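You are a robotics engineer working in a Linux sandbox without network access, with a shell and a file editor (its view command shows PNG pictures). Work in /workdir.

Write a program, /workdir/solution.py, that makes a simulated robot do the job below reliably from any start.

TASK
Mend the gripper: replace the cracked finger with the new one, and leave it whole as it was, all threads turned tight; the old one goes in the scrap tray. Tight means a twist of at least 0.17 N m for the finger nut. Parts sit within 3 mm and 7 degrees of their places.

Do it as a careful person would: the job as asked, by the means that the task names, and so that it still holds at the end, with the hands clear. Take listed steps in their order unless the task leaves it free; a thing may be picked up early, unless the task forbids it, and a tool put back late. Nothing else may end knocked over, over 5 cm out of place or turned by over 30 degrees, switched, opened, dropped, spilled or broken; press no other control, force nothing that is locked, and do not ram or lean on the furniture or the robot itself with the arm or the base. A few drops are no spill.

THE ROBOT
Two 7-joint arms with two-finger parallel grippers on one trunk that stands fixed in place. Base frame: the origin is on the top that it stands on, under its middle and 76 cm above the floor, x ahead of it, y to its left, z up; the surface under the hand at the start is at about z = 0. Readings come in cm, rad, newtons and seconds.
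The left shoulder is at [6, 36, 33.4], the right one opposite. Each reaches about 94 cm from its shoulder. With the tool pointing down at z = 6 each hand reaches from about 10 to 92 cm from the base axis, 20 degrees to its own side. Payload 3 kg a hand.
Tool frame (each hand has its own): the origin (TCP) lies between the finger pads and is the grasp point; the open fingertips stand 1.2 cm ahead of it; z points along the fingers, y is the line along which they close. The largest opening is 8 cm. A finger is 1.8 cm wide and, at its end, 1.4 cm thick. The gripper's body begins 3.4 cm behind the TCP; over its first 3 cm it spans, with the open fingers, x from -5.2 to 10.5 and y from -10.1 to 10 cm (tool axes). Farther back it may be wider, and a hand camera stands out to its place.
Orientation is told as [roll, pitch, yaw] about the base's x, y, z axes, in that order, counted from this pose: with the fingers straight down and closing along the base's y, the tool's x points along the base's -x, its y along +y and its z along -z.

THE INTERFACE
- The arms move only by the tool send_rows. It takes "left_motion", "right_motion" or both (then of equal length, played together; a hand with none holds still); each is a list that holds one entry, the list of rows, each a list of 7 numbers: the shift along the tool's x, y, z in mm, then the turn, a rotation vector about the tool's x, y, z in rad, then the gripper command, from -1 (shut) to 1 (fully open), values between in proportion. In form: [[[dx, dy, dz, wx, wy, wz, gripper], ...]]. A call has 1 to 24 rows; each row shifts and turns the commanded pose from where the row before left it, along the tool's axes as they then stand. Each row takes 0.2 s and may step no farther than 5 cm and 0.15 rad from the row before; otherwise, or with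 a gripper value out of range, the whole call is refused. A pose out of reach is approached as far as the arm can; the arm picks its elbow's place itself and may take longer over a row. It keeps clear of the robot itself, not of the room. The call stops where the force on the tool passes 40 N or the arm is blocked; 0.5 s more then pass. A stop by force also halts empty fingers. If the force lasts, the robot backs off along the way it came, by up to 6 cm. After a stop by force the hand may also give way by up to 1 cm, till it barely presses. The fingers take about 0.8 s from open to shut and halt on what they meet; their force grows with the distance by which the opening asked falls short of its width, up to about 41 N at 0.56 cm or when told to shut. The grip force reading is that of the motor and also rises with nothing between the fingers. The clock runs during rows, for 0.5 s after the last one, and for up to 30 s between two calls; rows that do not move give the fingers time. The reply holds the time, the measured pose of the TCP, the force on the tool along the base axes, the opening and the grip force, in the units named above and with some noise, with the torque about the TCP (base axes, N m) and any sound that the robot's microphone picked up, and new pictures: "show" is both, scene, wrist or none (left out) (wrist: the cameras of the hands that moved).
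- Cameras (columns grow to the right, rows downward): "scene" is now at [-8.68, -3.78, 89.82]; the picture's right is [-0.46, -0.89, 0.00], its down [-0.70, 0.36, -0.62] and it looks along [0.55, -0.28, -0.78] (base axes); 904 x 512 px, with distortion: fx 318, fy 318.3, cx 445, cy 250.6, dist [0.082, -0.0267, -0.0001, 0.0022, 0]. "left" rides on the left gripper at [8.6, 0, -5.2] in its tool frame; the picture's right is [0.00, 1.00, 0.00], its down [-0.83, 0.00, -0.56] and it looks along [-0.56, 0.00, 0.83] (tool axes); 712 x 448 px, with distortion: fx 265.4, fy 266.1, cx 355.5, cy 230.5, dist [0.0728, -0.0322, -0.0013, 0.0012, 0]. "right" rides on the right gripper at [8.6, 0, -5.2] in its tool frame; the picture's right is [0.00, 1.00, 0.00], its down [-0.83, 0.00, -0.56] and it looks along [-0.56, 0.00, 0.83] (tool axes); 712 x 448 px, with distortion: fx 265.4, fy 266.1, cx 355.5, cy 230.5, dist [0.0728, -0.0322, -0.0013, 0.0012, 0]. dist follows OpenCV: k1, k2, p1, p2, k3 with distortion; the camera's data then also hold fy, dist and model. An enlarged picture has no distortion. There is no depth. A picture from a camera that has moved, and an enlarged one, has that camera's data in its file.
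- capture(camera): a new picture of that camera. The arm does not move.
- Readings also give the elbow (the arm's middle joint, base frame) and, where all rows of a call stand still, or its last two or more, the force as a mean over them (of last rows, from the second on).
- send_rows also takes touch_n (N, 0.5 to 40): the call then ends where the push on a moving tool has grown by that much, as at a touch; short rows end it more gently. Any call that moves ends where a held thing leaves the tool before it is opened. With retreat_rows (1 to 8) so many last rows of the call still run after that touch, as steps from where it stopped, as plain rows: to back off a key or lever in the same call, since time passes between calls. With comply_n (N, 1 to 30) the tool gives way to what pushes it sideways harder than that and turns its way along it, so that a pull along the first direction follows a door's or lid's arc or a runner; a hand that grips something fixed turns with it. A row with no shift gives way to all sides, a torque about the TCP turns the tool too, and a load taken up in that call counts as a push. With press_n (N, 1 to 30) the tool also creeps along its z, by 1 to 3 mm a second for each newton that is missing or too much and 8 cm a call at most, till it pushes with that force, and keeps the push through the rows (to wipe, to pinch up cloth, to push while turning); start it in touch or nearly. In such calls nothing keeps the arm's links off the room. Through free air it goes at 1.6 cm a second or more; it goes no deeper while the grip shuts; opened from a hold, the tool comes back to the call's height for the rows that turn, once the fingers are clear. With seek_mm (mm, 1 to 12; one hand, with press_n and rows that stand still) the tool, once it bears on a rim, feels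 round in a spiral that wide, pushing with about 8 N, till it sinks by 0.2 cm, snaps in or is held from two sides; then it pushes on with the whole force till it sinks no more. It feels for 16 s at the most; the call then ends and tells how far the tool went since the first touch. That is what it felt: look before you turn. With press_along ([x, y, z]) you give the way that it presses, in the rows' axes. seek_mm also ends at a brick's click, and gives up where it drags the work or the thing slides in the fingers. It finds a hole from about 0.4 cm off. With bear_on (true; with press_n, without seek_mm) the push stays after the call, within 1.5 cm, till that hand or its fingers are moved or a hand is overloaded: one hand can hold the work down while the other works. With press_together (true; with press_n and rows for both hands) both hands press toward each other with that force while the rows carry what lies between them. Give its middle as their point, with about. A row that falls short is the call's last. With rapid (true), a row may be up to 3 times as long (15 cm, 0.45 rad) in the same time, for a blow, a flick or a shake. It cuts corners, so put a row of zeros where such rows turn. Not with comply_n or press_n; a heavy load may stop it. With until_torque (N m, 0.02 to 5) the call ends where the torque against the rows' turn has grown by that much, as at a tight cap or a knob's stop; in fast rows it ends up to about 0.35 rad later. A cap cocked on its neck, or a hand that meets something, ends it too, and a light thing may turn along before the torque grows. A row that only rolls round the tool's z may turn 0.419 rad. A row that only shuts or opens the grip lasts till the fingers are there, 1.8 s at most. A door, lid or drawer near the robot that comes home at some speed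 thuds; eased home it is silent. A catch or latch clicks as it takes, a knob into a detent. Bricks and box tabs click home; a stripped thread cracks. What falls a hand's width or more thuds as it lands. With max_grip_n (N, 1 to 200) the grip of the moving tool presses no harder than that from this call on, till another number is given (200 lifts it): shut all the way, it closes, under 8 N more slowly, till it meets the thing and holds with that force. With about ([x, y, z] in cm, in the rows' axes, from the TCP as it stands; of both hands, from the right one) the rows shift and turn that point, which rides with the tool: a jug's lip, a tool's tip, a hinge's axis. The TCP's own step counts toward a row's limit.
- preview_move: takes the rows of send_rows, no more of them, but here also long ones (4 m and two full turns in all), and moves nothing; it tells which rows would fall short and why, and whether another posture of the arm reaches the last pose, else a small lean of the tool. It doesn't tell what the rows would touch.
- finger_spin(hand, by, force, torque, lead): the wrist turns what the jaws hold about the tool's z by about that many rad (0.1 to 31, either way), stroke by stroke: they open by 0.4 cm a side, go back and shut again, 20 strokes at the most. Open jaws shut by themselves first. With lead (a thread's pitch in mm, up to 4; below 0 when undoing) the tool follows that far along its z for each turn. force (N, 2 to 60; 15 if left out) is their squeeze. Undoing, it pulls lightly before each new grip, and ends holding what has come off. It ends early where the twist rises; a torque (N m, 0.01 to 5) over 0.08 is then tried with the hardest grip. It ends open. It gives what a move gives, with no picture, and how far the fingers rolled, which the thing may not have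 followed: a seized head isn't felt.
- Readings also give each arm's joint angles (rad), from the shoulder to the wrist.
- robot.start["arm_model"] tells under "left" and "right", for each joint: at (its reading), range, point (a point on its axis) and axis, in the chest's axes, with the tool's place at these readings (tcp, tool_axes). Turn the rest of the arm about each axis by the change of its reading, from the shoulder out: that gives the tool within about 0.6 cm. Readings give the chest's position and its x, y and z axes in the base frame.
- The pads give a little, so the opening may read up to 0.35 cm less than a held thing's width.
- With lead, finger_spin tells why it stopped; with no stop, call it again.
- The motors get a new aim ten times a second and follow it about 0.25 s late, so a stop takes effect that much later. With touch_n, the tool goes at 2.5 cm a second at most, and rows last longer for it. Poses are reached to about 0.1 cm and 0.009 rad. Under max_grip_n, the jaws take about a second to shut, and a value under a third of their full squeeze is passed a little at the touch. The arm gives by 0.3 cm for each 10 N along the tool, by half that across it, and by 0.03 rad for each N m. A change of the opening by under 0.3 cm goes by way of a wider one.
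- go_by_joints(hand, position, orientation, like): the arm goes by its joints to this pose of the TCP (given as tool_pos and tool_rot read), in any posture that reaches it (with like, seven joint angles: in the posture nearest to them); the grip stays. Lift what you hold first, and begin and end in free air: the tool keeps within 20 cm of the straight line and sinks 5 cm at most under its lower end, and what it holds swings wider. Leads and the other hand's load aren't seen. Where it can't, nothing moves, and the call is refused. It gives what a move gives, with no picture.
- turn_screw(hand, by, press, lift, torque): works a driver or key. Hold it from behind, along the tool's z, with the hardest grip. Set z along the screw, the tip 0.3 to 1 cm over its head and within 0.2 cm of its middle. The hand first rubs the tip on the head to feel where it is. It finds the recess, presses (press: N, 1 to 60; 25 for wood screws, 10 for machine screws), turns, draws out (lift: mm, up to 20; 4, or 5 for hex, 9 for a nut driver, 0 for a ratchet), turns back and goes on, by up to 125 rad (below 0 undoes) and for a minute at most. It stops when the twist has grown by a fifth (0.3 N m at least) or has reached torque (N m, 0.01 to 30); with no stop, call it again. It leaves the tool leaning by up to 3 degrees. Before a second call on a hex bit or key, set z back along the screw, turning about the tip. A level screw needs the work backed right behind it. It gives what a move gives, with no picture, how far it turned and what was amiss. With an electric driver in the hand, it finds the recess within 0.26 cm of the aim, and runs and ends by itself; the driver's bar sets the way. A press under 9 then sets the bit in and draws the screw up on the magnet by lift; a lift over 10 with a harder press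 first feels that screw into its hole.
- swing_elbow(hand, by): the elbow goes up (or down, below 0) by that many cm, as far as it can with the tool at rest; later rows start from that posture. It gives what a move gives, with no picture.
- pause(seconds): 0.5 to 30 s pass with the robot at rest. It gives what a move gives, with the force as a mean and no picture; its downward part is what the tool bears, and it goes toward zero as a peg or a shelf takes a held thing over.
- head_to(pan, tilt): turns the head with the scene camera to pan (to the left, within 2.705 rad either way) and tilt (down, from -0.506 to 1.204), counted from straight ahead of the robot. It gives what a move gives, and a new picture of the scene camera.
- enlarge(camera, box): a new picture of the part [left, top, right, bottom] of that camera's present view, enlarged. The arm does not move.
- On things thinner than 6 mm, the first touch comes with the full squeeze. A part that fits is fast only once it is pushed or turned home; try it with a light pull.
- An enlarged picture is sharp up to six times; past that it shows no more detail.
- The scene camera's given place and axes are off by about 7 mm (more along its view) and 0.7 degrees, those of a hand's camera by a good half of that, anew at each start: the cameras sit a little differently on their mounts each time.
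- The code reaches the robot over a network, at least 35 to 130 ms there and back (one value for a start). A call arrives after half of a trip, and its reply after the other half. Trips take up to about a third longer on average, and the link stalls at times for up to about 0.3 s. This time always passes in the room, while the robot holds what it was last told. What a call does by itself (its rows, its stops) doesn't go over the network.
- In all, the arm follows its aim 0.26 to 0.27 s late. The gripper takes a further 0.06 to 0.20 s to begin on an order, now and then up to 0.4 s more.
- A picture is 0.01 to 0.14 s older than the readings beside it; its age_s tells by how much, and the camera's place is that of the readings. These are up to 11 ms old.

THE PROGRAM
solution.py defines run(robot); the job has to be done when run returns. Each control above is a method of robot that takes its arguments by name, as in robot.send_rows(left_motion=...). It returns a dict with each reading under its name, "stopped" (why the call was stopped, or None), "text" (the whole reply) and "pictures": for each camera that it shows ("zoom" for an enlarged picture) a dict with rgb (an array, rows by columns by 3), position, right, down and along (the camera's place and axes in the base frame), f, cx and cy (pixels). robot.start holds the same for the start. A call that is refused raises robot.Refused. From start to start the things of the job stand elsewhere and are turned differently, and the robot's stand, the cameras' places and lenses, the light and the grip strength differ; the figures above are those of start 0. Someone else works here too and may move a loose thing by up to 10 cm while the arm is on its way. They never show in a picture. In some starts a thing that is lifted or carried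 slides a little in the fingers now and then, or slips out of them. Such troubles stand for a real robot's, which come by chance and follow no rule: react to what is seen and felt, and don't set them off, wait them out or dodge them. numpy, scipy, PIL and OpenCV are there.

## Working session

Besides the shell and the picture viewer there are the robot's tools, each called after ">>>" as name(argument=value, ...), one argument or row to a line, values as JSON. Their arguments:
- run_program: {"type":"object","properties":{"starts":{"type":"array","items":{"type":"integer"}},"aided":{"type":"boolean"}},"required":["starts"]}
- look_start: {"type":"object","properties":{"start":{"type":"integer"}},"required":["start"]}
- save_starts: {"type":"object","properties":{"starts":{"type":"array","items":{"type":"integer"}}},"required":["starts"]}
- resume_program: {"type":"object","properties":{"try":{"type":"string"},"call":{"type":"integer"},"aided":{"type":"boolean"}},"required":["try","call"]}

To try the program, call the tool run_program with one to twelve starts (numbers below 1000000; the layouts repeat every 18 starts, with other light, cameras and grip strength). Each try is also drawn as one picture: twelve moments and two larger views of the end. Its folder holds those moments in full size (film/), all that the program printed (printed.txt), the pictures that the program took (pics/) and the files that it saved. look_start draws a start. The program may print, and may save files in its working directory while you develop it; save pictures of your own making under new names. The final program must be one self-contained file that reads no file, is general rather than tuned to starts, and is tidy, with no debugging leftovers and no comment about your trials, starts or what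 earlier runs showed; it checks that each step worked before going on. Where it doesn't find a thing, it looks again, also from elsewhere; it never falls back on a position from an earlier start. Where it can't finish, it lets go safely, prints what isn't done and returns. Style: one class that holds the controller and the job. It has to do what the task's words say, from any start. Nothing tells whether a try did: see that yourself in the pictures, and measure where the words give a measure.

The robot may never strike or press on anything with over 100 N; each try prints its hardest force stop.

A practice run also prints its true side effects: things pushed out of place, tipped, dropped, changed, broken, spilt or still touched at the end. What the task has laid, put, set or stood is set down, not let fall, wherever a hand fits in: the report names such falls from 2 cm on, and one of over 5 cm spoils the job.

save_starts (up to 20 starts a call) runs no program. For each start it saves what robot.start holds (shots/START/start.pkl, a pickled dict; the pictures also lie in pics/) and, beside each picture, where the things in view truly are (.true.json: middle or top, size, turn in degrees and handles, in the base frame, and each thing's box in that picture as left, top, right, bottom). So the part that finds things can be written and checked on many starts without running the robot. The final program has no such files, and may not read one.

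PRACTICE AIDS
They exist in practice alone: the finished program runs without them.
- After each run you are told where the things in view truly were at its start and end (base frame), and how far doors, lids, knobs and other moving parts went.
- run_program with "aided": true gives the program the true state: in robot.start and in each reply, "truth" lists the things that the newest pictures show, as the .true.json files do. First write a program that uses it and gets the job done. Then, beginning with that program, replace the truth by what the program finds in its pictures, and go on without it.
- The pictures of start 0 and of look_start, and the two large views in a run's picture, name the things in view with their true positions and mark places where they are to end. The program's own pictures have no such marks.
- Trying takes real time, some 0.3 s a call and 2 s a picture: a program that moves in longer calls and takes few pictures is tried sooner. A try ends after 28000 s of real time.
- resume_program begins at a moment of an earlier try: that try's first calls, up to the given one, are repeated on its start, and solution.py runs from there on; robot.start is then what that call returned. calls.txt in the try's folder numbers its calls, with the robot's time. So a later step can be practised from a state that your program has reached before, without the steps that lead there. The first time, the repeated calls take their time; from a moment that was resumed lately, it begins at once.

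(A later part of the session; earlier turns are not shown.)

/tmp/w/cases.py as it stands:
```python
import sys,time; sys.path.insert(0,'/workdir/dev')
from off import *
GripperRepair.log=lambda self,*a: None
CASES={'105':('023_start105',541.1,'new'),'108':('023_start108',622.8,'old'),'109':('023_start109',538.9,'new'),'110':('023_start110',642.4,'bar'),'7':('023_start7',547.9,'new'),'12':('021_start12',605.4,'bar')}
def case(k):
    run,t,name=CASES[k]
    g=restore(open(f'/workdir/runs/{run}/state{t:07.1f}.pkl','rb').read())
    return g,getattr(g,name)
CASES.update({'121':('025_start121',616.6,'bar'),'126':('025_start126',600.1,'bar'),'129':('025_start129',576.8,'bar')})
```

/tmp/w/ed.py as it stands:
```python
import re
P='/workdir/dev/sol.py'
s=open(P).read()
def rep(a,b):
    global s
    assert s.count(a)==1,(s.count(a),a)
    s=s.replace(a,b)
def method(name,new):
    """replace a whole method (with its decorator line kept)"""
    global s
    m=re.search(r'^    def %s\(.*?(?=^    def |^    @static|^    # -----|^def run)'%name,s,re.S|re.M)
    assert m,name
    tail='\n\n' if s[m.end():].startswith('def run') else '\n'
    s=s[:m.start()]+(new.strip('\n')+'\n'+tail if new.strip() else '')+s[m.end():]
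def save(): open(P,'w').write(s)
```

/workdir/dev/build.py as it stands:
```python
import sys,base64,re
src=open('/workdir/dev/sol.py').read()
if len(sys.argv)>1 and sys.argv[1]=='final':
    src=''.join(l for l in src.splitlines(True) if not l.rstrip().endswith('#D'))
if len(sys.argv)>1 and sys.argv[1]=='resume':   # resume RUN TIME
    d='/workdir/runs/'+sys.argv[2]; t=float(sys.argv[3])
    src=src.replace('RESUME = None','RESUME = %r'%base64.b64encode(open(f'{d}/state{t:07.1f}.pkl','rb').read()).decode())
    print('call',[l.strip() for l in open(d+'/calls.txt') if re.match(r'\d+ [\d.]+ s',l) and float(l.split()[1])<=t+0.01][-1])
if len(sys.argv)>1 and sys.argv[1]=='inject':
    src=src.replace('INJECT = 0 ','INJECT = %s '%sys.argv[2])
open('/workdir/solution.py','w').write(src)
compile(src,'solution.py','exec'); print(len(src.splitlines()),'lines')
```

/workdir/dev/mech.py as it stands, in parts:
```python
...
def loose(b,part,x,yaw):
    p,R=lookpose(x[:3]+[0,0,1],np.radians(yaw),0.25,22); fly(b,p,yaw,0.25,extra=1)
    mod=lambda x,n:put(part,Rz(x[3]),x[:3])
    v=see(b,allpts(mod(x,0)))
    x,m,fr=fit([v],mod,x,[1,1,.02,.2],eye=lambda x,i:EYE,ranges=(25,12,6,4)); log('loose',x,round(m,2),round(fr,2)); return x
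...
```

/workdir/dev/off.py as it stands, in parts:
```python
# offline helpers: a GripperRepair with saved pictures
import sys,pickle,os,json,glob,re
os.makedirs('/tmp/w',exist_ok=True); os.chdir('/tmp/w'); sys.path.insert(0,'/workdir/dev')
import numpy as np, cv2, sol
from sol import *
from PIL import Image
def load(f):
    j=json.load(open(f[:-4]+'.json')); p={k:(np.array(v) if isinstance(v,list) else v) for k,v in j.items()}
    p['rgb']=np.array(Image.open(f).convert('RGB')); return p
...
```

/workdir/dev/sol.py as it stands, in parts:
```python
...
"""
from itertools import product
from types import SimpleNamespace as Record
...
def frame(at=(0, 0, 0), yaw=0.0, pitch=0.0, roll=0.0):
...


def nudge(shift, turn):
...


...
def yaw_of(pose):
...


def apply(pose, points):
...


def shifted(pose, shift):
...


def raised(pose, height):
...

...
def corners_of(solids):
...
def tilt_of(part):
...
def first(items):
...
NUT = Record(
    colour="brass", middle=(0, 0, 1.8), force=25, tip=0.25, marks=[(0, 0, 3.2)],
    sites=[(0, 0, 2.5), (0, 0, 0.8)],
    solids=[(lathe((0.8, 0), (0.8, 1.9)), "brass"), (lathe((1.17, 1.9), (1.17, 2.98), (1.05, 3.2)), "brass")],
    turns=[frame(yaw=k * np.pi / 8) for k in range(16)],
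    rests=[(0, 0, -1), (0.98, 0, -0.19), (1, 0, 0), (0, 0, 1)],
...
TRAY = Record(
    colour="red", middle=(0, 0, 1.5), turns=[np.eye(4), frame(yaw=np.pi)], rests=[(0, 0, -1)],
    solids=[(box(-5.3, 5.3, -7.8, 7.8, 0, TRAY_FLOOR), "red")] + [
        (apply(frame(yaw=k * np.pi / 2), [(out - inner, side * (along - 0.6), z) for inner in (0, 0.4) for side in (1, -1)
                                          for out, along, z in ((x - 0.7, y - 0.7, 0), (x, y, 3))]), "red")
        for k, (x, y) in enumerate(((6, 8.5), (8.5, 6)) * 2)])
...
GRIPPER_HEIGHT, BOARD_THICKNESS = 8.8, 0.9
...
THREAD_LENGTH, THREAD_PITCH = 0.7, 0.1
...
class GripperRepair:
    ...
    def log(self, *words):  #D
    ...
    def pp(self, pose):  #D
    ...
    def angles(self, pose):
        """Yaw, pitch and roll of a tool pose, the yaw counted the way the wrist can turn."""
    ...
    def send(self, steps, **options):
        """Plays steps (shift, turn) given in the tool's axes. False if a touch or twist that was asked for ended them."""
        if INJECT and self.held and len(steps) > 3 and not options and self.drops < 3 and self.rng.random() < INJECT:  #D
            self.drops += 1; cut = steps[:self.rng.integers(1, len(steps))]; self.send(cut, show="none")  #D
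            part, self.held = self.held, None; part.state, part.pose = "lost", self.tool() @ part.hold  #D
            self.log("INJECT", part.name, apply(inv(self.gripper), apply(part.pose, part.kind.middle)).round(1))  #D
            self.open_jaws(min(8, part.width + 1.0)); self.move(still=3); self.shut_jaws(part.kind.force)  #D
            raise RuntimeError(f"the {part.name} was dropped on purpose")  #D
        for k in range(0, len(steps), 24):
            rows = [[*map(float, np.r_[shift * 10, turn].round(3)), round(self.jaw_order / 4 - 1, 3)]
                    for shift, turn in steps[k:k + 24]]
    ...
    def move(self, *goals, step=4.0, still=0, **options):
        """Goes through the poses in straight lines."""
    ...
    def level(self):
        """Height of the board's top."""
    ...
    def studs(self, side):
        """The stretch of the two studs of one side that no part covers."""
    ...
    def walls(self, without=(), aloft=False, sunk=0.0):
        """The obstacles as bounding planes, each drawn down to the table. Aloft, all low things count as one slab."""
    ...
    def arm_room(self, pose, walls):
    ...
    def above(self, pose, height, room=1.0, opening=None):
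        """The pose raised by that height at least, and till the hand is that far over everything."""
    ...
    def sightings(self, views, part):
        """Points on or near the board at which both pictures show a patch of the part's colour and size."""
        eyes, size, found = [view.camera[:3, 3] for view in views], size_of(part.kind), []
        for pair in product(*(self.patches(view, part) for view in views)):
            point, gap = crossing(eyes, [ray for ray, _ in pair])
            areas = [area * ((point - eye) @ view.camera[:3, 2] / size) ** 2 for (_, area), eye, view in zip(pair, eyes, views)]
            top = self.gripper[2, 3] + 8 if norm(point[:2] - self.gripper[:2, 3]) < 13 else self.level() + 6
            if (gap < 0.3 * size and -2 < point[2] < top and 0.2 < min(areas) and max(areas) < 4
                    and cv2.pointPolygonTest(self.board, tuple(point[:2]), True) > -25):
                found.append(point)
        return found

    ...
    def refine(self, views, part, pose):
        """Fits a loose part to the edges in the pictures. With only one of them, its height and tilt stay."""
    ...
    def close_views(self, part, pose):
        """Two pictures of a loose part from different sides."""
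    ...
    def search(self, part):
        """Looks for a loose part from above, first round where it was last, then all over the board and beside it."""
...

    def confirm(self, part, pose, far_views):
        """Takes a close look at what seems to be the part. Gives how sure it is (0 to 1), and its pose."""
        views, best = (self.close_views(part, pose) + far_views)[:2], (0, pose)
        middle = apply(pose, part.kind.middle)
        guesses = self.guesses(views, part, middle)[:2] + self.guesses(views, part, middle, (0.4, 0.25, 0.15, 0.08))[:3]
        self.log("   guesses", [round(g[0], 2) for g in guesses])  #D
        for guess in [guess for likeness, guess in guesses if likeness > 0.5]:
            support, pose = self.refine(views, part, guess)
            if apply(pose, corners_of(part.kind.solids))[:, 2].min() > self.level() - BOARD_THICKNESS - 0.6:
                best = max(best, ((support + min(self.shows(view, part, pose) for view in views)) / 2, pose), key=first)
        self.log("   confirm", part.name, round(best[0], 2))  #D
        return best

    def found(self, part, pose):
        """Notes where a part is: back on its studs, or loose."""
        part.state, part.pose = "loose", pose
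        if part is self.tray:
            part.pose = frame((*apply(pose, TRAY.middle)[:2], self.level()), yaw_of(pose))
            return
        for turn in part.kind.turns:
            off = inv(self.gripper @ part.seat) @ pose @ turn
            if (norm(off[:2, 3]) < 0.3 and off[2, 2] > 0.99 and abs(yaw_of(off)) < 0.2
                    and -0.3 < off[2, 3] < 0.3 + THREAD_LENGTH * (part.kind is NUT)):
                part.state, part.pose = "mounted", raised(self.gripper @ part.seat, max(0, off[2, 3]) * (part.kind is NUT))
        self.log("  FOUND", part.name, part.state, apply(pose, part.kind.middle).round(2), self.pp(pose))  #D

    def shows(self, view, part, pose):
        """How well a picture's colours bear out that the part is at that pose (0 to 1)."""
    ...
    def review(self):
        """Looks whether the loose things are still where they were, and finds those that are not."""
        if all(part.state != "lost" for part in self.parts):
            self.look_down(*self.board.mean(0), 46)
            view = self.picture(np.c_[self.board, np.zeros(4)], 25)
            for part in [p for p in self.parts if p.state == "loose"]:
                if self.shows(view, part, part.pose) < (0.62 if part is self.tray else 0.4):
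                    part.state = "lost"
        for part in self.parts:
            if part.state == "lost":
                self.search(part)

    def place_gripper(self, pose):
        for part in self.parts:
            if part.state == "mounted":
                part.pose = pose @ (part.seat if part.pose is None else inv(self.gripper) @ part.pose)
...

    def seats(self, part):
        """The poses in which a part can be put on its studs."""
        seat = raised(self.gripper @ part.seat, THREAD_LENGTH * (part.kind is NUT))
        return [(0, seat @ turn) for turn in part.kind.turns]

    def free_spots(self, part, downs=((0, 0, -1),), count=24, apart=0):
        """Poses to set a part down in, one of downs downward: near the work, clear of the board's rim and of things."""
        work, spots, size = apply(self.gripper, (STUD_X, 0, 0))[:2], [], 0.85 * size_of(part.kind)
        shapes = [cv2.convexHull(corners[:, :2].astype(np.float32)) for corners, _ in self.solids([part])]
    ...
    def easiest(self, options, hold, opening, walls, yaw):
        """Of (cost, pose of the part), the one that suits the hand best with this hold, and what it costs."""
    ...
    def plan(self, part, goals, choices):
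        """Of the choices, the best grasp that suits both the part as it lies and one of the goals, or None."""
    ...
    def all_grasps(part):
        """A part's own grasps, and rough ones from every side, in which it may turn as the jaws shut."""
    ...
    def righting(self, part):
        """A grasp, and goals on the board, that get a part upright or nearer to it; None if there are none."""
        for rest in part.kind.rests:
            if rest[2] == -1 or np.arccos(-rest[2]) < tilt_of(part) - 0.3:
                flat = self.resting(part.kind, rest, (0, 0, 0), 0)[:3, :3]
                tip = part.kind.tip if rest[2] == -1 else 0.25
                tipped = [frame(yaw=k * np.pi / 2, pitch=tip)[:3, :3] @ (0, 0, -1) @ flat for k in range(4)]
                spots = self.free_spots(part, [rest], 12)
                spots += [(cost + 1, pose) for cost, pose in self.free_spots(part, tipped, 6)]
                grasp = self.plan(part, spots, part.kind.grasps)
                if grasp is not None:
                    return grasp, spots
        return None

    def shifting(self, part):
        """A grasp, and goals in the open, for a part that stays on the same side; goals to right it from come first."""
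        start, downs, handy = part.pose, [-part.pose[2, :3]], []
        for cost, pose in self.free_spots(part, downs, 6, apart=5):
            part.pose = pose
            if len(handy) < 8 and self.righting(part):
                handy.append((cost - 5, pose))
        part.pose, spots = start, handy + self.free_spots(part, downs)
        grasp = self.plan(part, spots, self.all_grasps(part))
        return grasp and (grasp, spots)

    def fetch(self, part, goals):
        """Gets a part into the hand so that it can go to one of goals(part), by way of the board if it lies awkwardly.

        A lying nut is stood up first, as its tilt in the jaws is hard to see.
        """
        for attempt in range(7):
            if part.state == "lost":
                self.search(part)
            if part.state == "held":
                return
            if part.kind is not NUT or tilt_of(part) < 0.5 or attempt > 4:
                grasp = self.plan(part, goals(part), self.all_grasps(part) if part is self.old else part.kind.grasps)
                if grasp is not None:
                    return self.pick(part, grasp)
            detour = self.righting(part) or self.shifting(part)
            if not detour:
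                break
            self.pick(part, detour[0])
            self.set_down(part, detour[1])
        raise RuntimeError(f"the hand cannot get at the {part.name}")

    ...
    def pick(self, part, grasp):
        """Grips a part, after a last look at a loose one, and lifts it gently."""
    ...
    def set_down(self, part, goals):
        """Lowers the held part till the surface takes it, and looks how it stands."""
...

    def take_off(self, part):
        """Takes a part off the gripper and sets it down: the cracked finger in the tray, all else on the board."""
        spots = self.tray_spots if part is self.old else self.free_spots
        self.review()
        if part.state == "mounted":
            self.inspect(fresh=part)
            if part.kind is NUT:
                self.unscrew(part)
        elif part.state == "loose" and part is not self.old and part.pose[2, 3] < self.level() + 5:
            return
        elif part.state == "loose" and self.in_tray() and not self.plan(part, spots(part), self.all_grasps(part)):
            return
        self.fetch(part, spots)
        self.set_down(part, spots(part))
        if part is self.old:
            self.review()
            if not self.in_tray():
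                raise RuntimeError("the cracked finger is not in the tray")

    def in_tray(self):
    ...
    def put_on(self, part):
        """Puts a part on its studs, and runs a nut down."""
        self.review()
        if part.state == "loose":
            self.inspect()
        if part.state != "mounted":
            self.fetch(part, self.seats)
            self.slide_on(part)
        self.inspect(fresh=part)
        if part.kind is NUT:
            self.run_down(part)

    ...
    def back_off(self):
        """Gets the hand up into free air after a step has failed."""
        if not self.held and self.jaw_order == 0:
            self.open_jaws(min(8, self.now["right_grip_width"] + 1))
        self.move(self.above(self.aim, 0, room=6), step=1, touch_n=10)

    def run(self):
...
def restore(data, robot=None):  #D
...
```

View /workdir/pics/m.png

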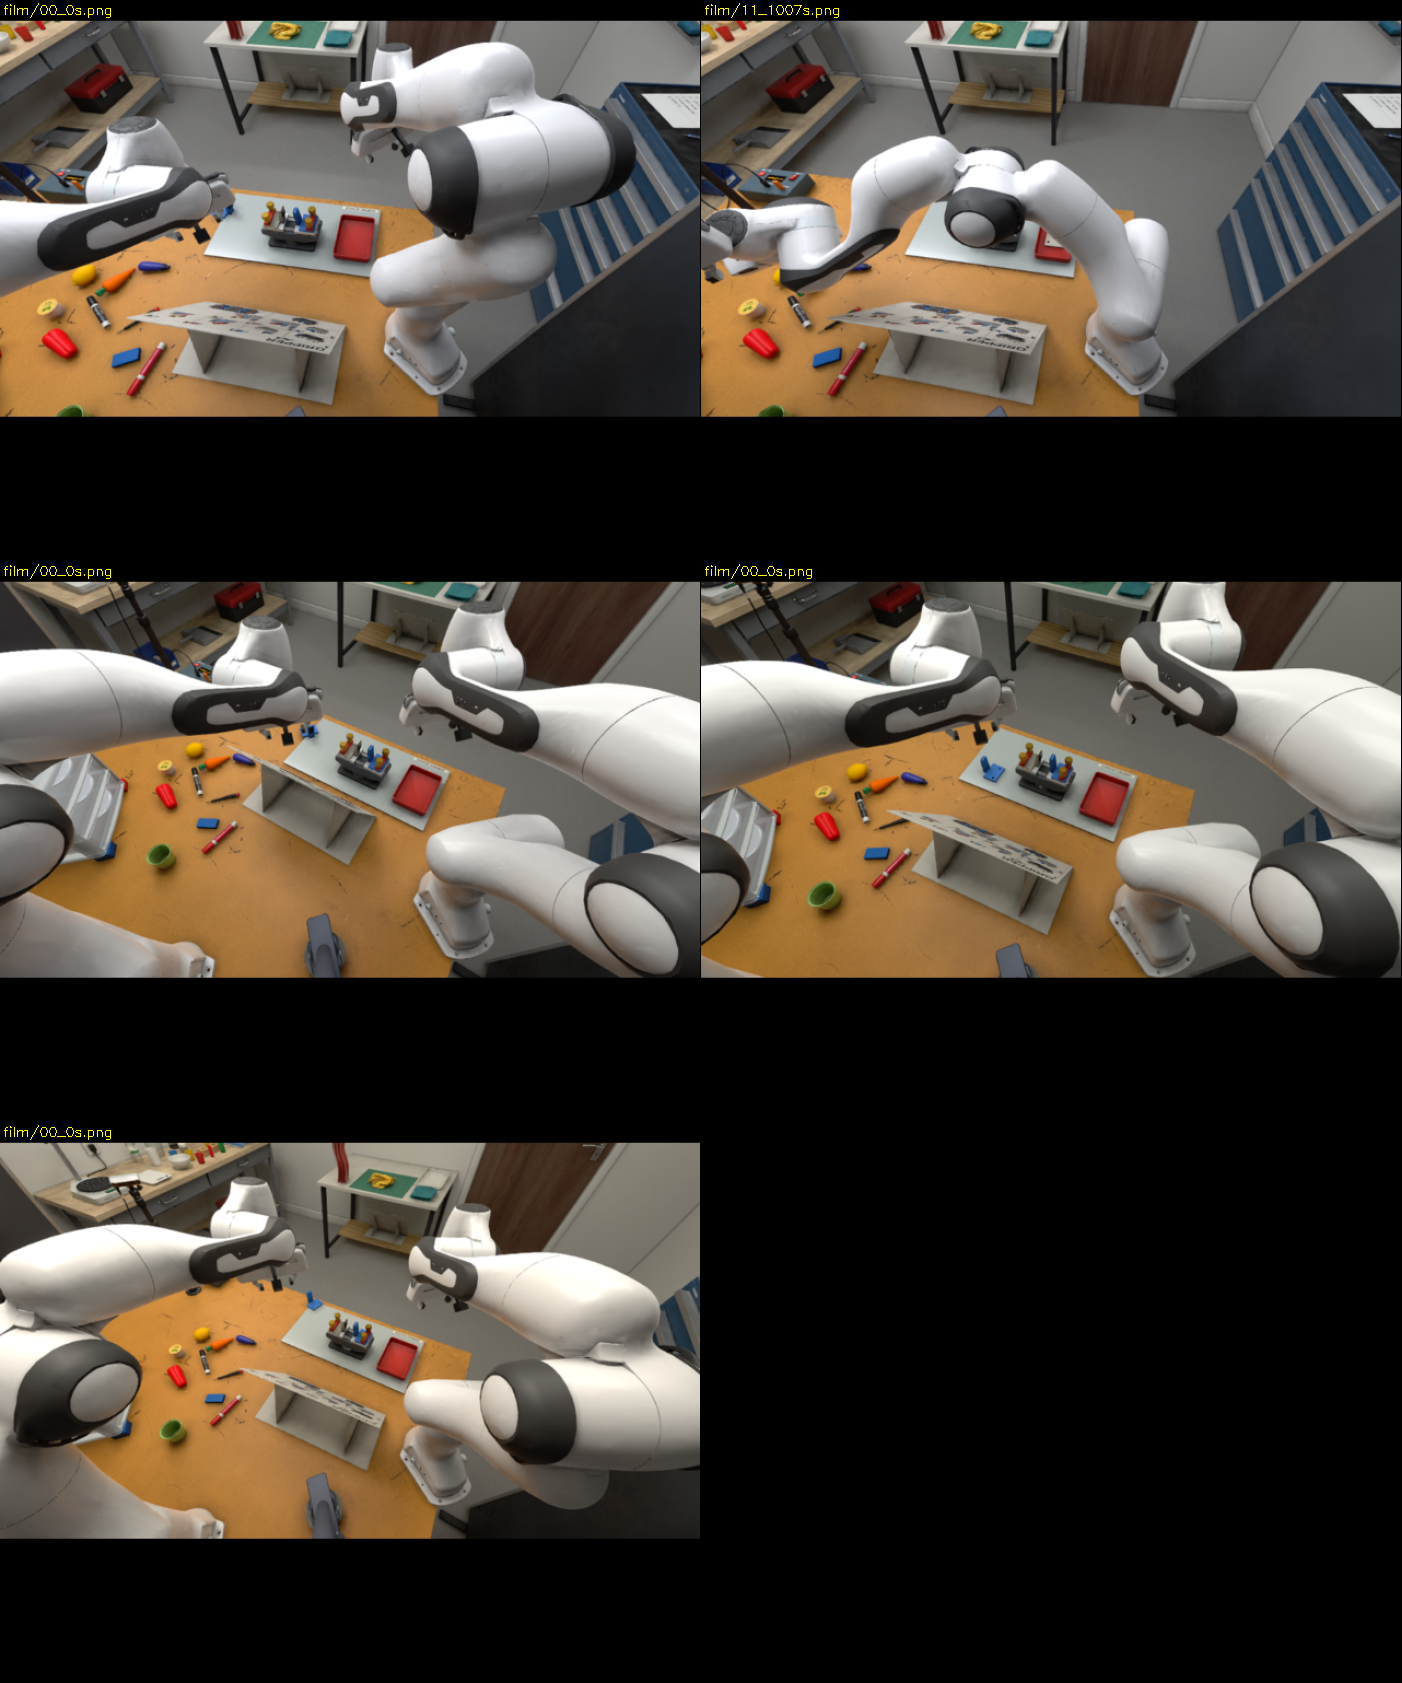

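```bash
cd /workdir && cat > /tmp/w/e9.py <<'E'
exec(open('/tmp/w/ed.py').read())
rep('tuple(point[:2]), True) > -25)','tuple(point[:2]), True) > -15)')
method('confirm','''
    def confirm(self, part, pose, far_views):
        """Takes a close look at what seems to be the part. Gives how sure it is (0 to 1), and its pose."""
        views, best = (self.close_views(part, pose) + far_views)[:2], (0, pose)
        middle = apply(pose, part.kind.middle)
        guesses = self.guesses(views, part, middle)[:2] + self.guesses(views, part, middle, (0.4, 0.25, 0.15, 0.08))[:3]
        self.log("   guesses", [round(g[0], 2) for g in guesses])  #D
        guesses = [guess for likeness, guess in guesses if likeness > 0.5]
        guesses += [seat for _, seat in self.seats(part)[:1] if norm(apply(seat, part.kind.middle) - middle) < 2]
        for guess in guesses:
            support, pose = self.refine(views, part, guess)
            if apply(pose, corners_of(part.kind.solids))[:, 2].min() > self.level() - BOARD_THICKNESS - 0.6:
                shown = min(self.shows(view, part, pose) for view in views)
                best = max(best, ((support + shown) / 2 + 0.12 * (self.seated(part, pose) is not None), pose), key=first)
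        self.log("   confirm", part.name, round(best[0], 2))  #D
        return best

    def seated(self, part, pose):
        """Where a part is on its studs at about that pose, its exact pose there; else None."""
        for turn in part.kind.turns if part is not self.tray else ():
            off = inv(self.gripper @ part.seat) @ pose @ turn
            if (norm(off[:2, 3]) < 0.3 and off[2, 2] > 0.99 and abs(yaw_of(off)) < 0.2
                    and -0.3 < off[2, 3] < 0.3 + THREAD_LENGTH * (part.kind is NUT)):
                return raised(self.gripper @ part.seat, max(0, off[2, 3]) * (part.kind is NUT))
        return None
''')
method('found','''
    def found(self, part, pose):
        """Notes where a part is: back on its studs, or loose."""
        seat = self.seated(part, pose)
        part.state, part.pose = ("loose", pose) if seat is None else ("mounted", seat)
        if part is self.tray:
            part.pose = frame((*apply(pose, TRAY.middle)[:2], self.level()), yaw_of(pose))
        self.log("  FOUND", part.name, part.state, apply(pose, part.kind.middle).round(2), self.pp(pose))  #D
''')
method('seats','''
    def seats(self, part):
        """The poses in which a part can be put on its studs."""
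        if part is self.tray:
            return []
        seat = raised(self.gripper @ part.seat, THREAD_LENGTH * (part.kind is NUT))
        return [(0, seat @ turn) for turn in part.kind.turns]
''')
rep('''                    part.state = "lost"
        for part in self.parts:
            if part.state == "lost":
                self.search(part)
''','''                    part.state = "lost"
        self.find_lost()

    def find_lost(self):
        for part in self.parts:
            if part.state == "lost":
                self.search(part)
''')
rep('"""A grasp, and goals on the board, that get a part upright or nearer to it; None if there are none."""',
    '"""The part, a grasp and goals on the board that get it upright or nearer to that; None if there are none."""')
rep('''                    return grasp, spots
''','''                    return part, grasp, spots
''')
rep('"""A grasp, and goals in the open, for a part that stays on the same side; goals to right it from come first."""',
    '"""The same for a move into the open, where it stays on the same side; goals to right it from come first."""')
rep('''        return grasp and (grasp, spots)
''','''        return grasp and (part, grasp, spots)

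    def clearing(self, part):
        """The same for the nearest loose part that may be in the hand's way, with goals farther off."""
        def distance(pose):
            return norm(pose[:2, 3] - part.pose[:2, 3])

        others = [p for p in (*self.nuts, self.bar, self.new) if p.state == "loose" and p is not part]
        for other in sorted(others, key=lambda p: distance(p.pose)):
            spots = [spot for spot in self.free_spots(other, [-other.pose[2, :3]], 99, 3) if distance(spot[1]) > 16]
            grasp = distance(other.pose) < 15 and self.plan(other, spots, other.kind.grasps)
            if grasp:
                return other, grasp, spots
        return None
''')
rep('''            if part.state == "lost":
                self.search(part)
            if part.state == "held":''','''            self.find_lost()
            if part.state == "held":''')
rep('''            detour = self.righting(part) or self.shifting(part)
            if not detour:
                break
            self.pick(part, detour[0])
            self.set_down(part, detour[1])
''','''            detour = self.righting(part) or self.shifting(part) or self.clearing(part)
            if not detour:
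                break
            moved, grasp, spots = detour
            self.pick(moved, grasp)
            self.set_down(moved, spots)
''')
rep('''    def take_off(self, part):
''','''    def prepare(self, part):
        """Looks round before a part is handled, and frees the hand of any other."""
        self.review()
        if self.held and self.held is not part:
            self.set_down(self.held, self.free_spots(self.held))
            self.review()

    def take_off(self, part):
''')
rep('''else self.free_spots
        self.review()
''','''else self.free_spots
        self.prepare(part)
''')
rep('''runs a nut down."""
        self.review()
''','''runs a nut down."""
        self.prepare(part)
''')
rep('''        self.move(self.above(self.aim, 0, room=6), step=1, touch_n=10)
''','''        with suppress(RuntimeError):
            self.move(self.above(self.aim, 0, room=6), step=1, touch_n=10)
''')
rep('from itertools import product','from contextlib import suppress\nfrom itertools import product')
save()
E
python3 /tmp/w/e9.py; cd /tmp/w; cat > t8.py <<'E'
from cases import *
def trial(g,part,goals):
    t=time.time(); chain=''
    for attempt in range(7):
        if part.kind is not NUT or tilt_of(part)<0.5 or attempt>4:
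            gr=g.plan(part,goals(part),g.all_grasps(part) if part is g.old else part.kind.grasps)
            if gr is not None: chain+='D%.0f'%np.degrees(np.arccos(-gr.pose[2,2])); break
        for c,f in zip('RSC',(g.righting,g.shifting,g.clearing)):
            d=f(part)
            if d: chain+=c; break
        if not d: chain+='-FAIL'; break
        m,gr,spots=d; m.state='held'
        goal=g.easiest(spots,inv(gr.pose),gr.opening,g.walls(sunk=0.4),0)[1]; m.state='loose'
        down=-goal[2,:3]
        best=max(((np.dot(down,turn[:3,:3]@np.array(r)/norm(r)),turn[:3,:3]@np.array(r)) for r in m.kind.rests for turn in m.kind.turns),key=first)[1]
        d=goal[:3,:3]@best/norm(best); ax=np.cross(d,(0,0,-1)); 
        R=nudge((0,0,0),ax/max(norm(ax),1e-9)*np.arccos(np.clip(-d[2],-1,1)))
        mid=apply(goal,m.kind.middle); p=R@goal; p=shifted(p,mid-apply(p,m.kind.middle))
        m.pose=raised(p,g.level()-apply(p,corners_of(m.kind.solids))[:,2].min())
        if chain.endswith('SSS'): chain+='-LOOP'; break
    else: chain+='-LOOP'
    return f'{chain}({time.time()-t:.0f}s)'
if __name__=='__main__':
  for k in sys.argv[1:] or CASES:
    g,part=case(k)
    print(k,part.name,len(g.all_grasps(part)),len(g.free_spots(part))//8,g.in_tray(),trial(g,part,g.tray_spots if part is g.old else g.seats),flush=True)
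E
python3 t8.py 121 126 129; nproc
```

```text
121 clamp bar 868 24 True CD46(8s)
126 clamp bar 868 24 True CD46(13s)
129 clamp bar 874 24 True CD46(8s)
2
```

```bash
cd /tmp/w; cat > t14.py <<'E'
from cases import *
seen=set()
for d in sorted(glob.glob('/workdir/runs/02[45]_start*')):
    n=int(d.split('start')[1])
    if n%18 in seen: continue
    log=open(d+'/log.txt').read().split('\n'); out=[]
    for step,name in (('put on the new finger','new'),('put on the clamp bar','bar'),('take off the clamp bar','bar'),('take off the cracked','old')):
        ts=[l.split()[0] for l in log if 'STEP '+step in l]
        if not ts: continue
        g=restore(open(f'{d}/state{float(ts[0]):07.1f}.pkl','rb').read()); part=getattr(g,name)
        goals=g.seats if step.startswith('put') else g.tray_spots if name=='old' else g.free_spots
        gr=g.plan(part,goals(part),g.all_grasps(part) if name=='old' else part.kind.grasps)
        if gr is None: out.append(name+' NONE'); continue
        tool=part.pose@gr.pose; w=g.walls(); r1=g.arm_room(tool,w)
        part.state='held'; w=g.walls(sunk=0.4)
        c,goal=g.easiest(goals(part),inv(gr.pose),gr.opening,w,g.angles(tool)[0]); t2=goal@inv(gr.pose)
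        out.append('%s lean%.0f w%s r%.1f/%.1f c%.1f'%(name,np.degrees(np.arccos(-tool[2,2])),gr.width,r1,g.arm_room(t2,w),c))
    seen.add(n%18)
    print(n%18,apply(inv(g.gripper),g.new.pose[:3,3])[:2].round(0),' | '.join(out),flush=True)
E
time python3 t14.py
```

```text
3 [  5. -16.] new lean0 w2.38 r2.0/2.0 c0.1 | bar lean12 w6.56 r2.0/2.0 c0.2 | bar lean11 w6.56 r2.0/0.6 c2.2 | old lean0 w2.38 r2.0/2.0 c0.7
4 [18. -2.] new lean2 w1.2 r2.0/2.0 c0.1 | bar lean12 w6.56 r2.0/2.0 c0.4 | bar lean11 w6.56 r2.0/-0.4 c1.7 | old lean0 w2.38 r2.0/2.0 c0.7
5 [30. -8.] new lean0 w2.38 r2.0/2.0 c0.0 | bar lean28 w6.56 r2.0/2.0 c0.6 | bar lean11 w6.56 r2.0/0.5 c1.7 | old lean0 w2.38 r2.0/2.0 c0.7
6 [15. -1.] new lean17 w2.38 r2.0/2.0 c0.6 | bar lean29 w6.56 r2.0/2.0 c0.7 | bar lean11 w6.56 r2.0/-0.2 c2.4 | old lean0 w2.38 r2.0/2.0 c0.7
7 [14. -2.] new lean1 w2.38 r2.0/2.0 c0.1 | bar lean29 w6.56 r2.0/2.0 c0.7 | bar lean29 w6.56 r2.0/-1.7 c2.1 | old lean0 w2.38 r2.0/2.0 c0.7
8 [16. -2.] new lean0 w2.38 r2.0/2.0 c0.2 | bar lean12 w6.56 r2.0/2.0 c0.4 | bar lean11 w6.56 r2.0/0.1 c1.7 | old lean0 w2.38 r2.0/2.0 c0.7
9 [21.  3.] new lean0 w2.38 r2.0/2.0 c0.1 | bar lean12 w6.56 r2.0/2.0 c0.2 | bar lean11 w6.56 r2.0/0.6 c1.9 | old lean0 w2.38 r2.0/2.0 c0.8
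10 [ -3. -11.] new lean2 w1.2 r2.0/2.0 c0.3 | bar lean12 w6.56 r2.0/2.0 c0.2 | bar lean11 w6.56 r2.0/0.6 c1.9 | old lean0 w2.38 r2.0/2.0 c0.7
11 [ 14. -11.] new lean2 w1.2 r2.0/2.0 c0.3 | bar lean29 w6.56 r2.0/2.0 c0.6 | bar lean11 w6.56 r2.0/-0.2 c1.8 | old lean0 w2.38 r2.0/2.0 c0.8
12 [ 19. -14.] new lean0 w2.38 r2.0/2.0 c0.0 | bar lean12 w6.56 r2.0/2.0 c0.4 | bar lean11 w6.56 r2.0/2.0 c2.2 | old lean0 w2.38 r2.0/2.0 c0.8
13 [ -5. -11.] new lean1 w2.38 r2.0/2.0 c0.2 | bar lean11 w6.56 r2.0/2.0 c0.2 | bar lean11 w6.56 r2.0/2.0 c1.3 | old lean0 w2.38 r2.0/2.0 c0.8
14 [17.  4.] new lean0 w2.38 r2.0/2.0 c0.2 | bar lean12 w6.56 r2.0/2.0 c0.2 | bar lean11 w6.56 r2.0/0.6 c1.9 | old lean0 w2.38 r2.0/2.0 c0.8
15 [  3. -15.] new lean2 w1.2 r2.0/2.0 c0.3 | bar lean12 w6.56 r2.0/2.0 c0.2 | bar lean11 w6.56 r2.0/2.0 c1.5 | old lean0 w2.38 r2.0/2.0 c0.8
16 [16. -4.] new lean2 w1.2 r2.0/2.0 c0.4 | bar lean11 w6.56 r1.6/2.0 c0.2 | bar lean11 w6.56 r2.0/0.1 c1.6 | old lean0 w2.38 r2.0/2.0 c0.7
17 [ 25. -15.] new lean17 w2.38 r2.0/2.0 c0.6 | bar lean11 w6.56 r2.0/2.0 c0.4 | bar lean11 w6.56 r2.0/2.0 c1.6 | old lean0 w2.38 r2.0/2.0 c0.7
0 [  0. -15.] new lean0 w2.38 r2.0/2.0 c0.2 | bar lean12 w6.56 r2.0/2.0 c0.2 | bar lean11 w6.56 r2.0/0.6 c1.9 | old lean0 w2.38 r2.0/2.0 c0.8
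1 [26. -8.] new lean0 w2.38 r2.0/2.0 c0.1 | bar lean12 w6.56 r2.0/2.0 c0.2 | bar lean11 w6.56 r2.0/2.0 c1.5 | old lean0 w2.38 r2.0/2.0 c0.7
2 [29. -8.] new lean1 w2.38 r2.0/2.0 c0.0 | bar lean11 w6.56 r2.0/2.0 c0.9 | bar lean11 w6.56 r2.0/-0.2 c1.6 | old lean0 w2.38 r2.0/2.0 c0.7
real	1m23.742s
user	1m22.123s
sys	0m0.149s
```

```bash
cd /workdir && sed -i 's/self.rng.random() < INJECT:  #D/self.rng.random() < INJECT * (1.6 if self.held.kind is NUT else 0.7):  #D/' dev/sol.py && python3 dev/build.py inject 0.12 && cp dev/sol.py dev/sol_026.py
```

```text
1553 lines
```

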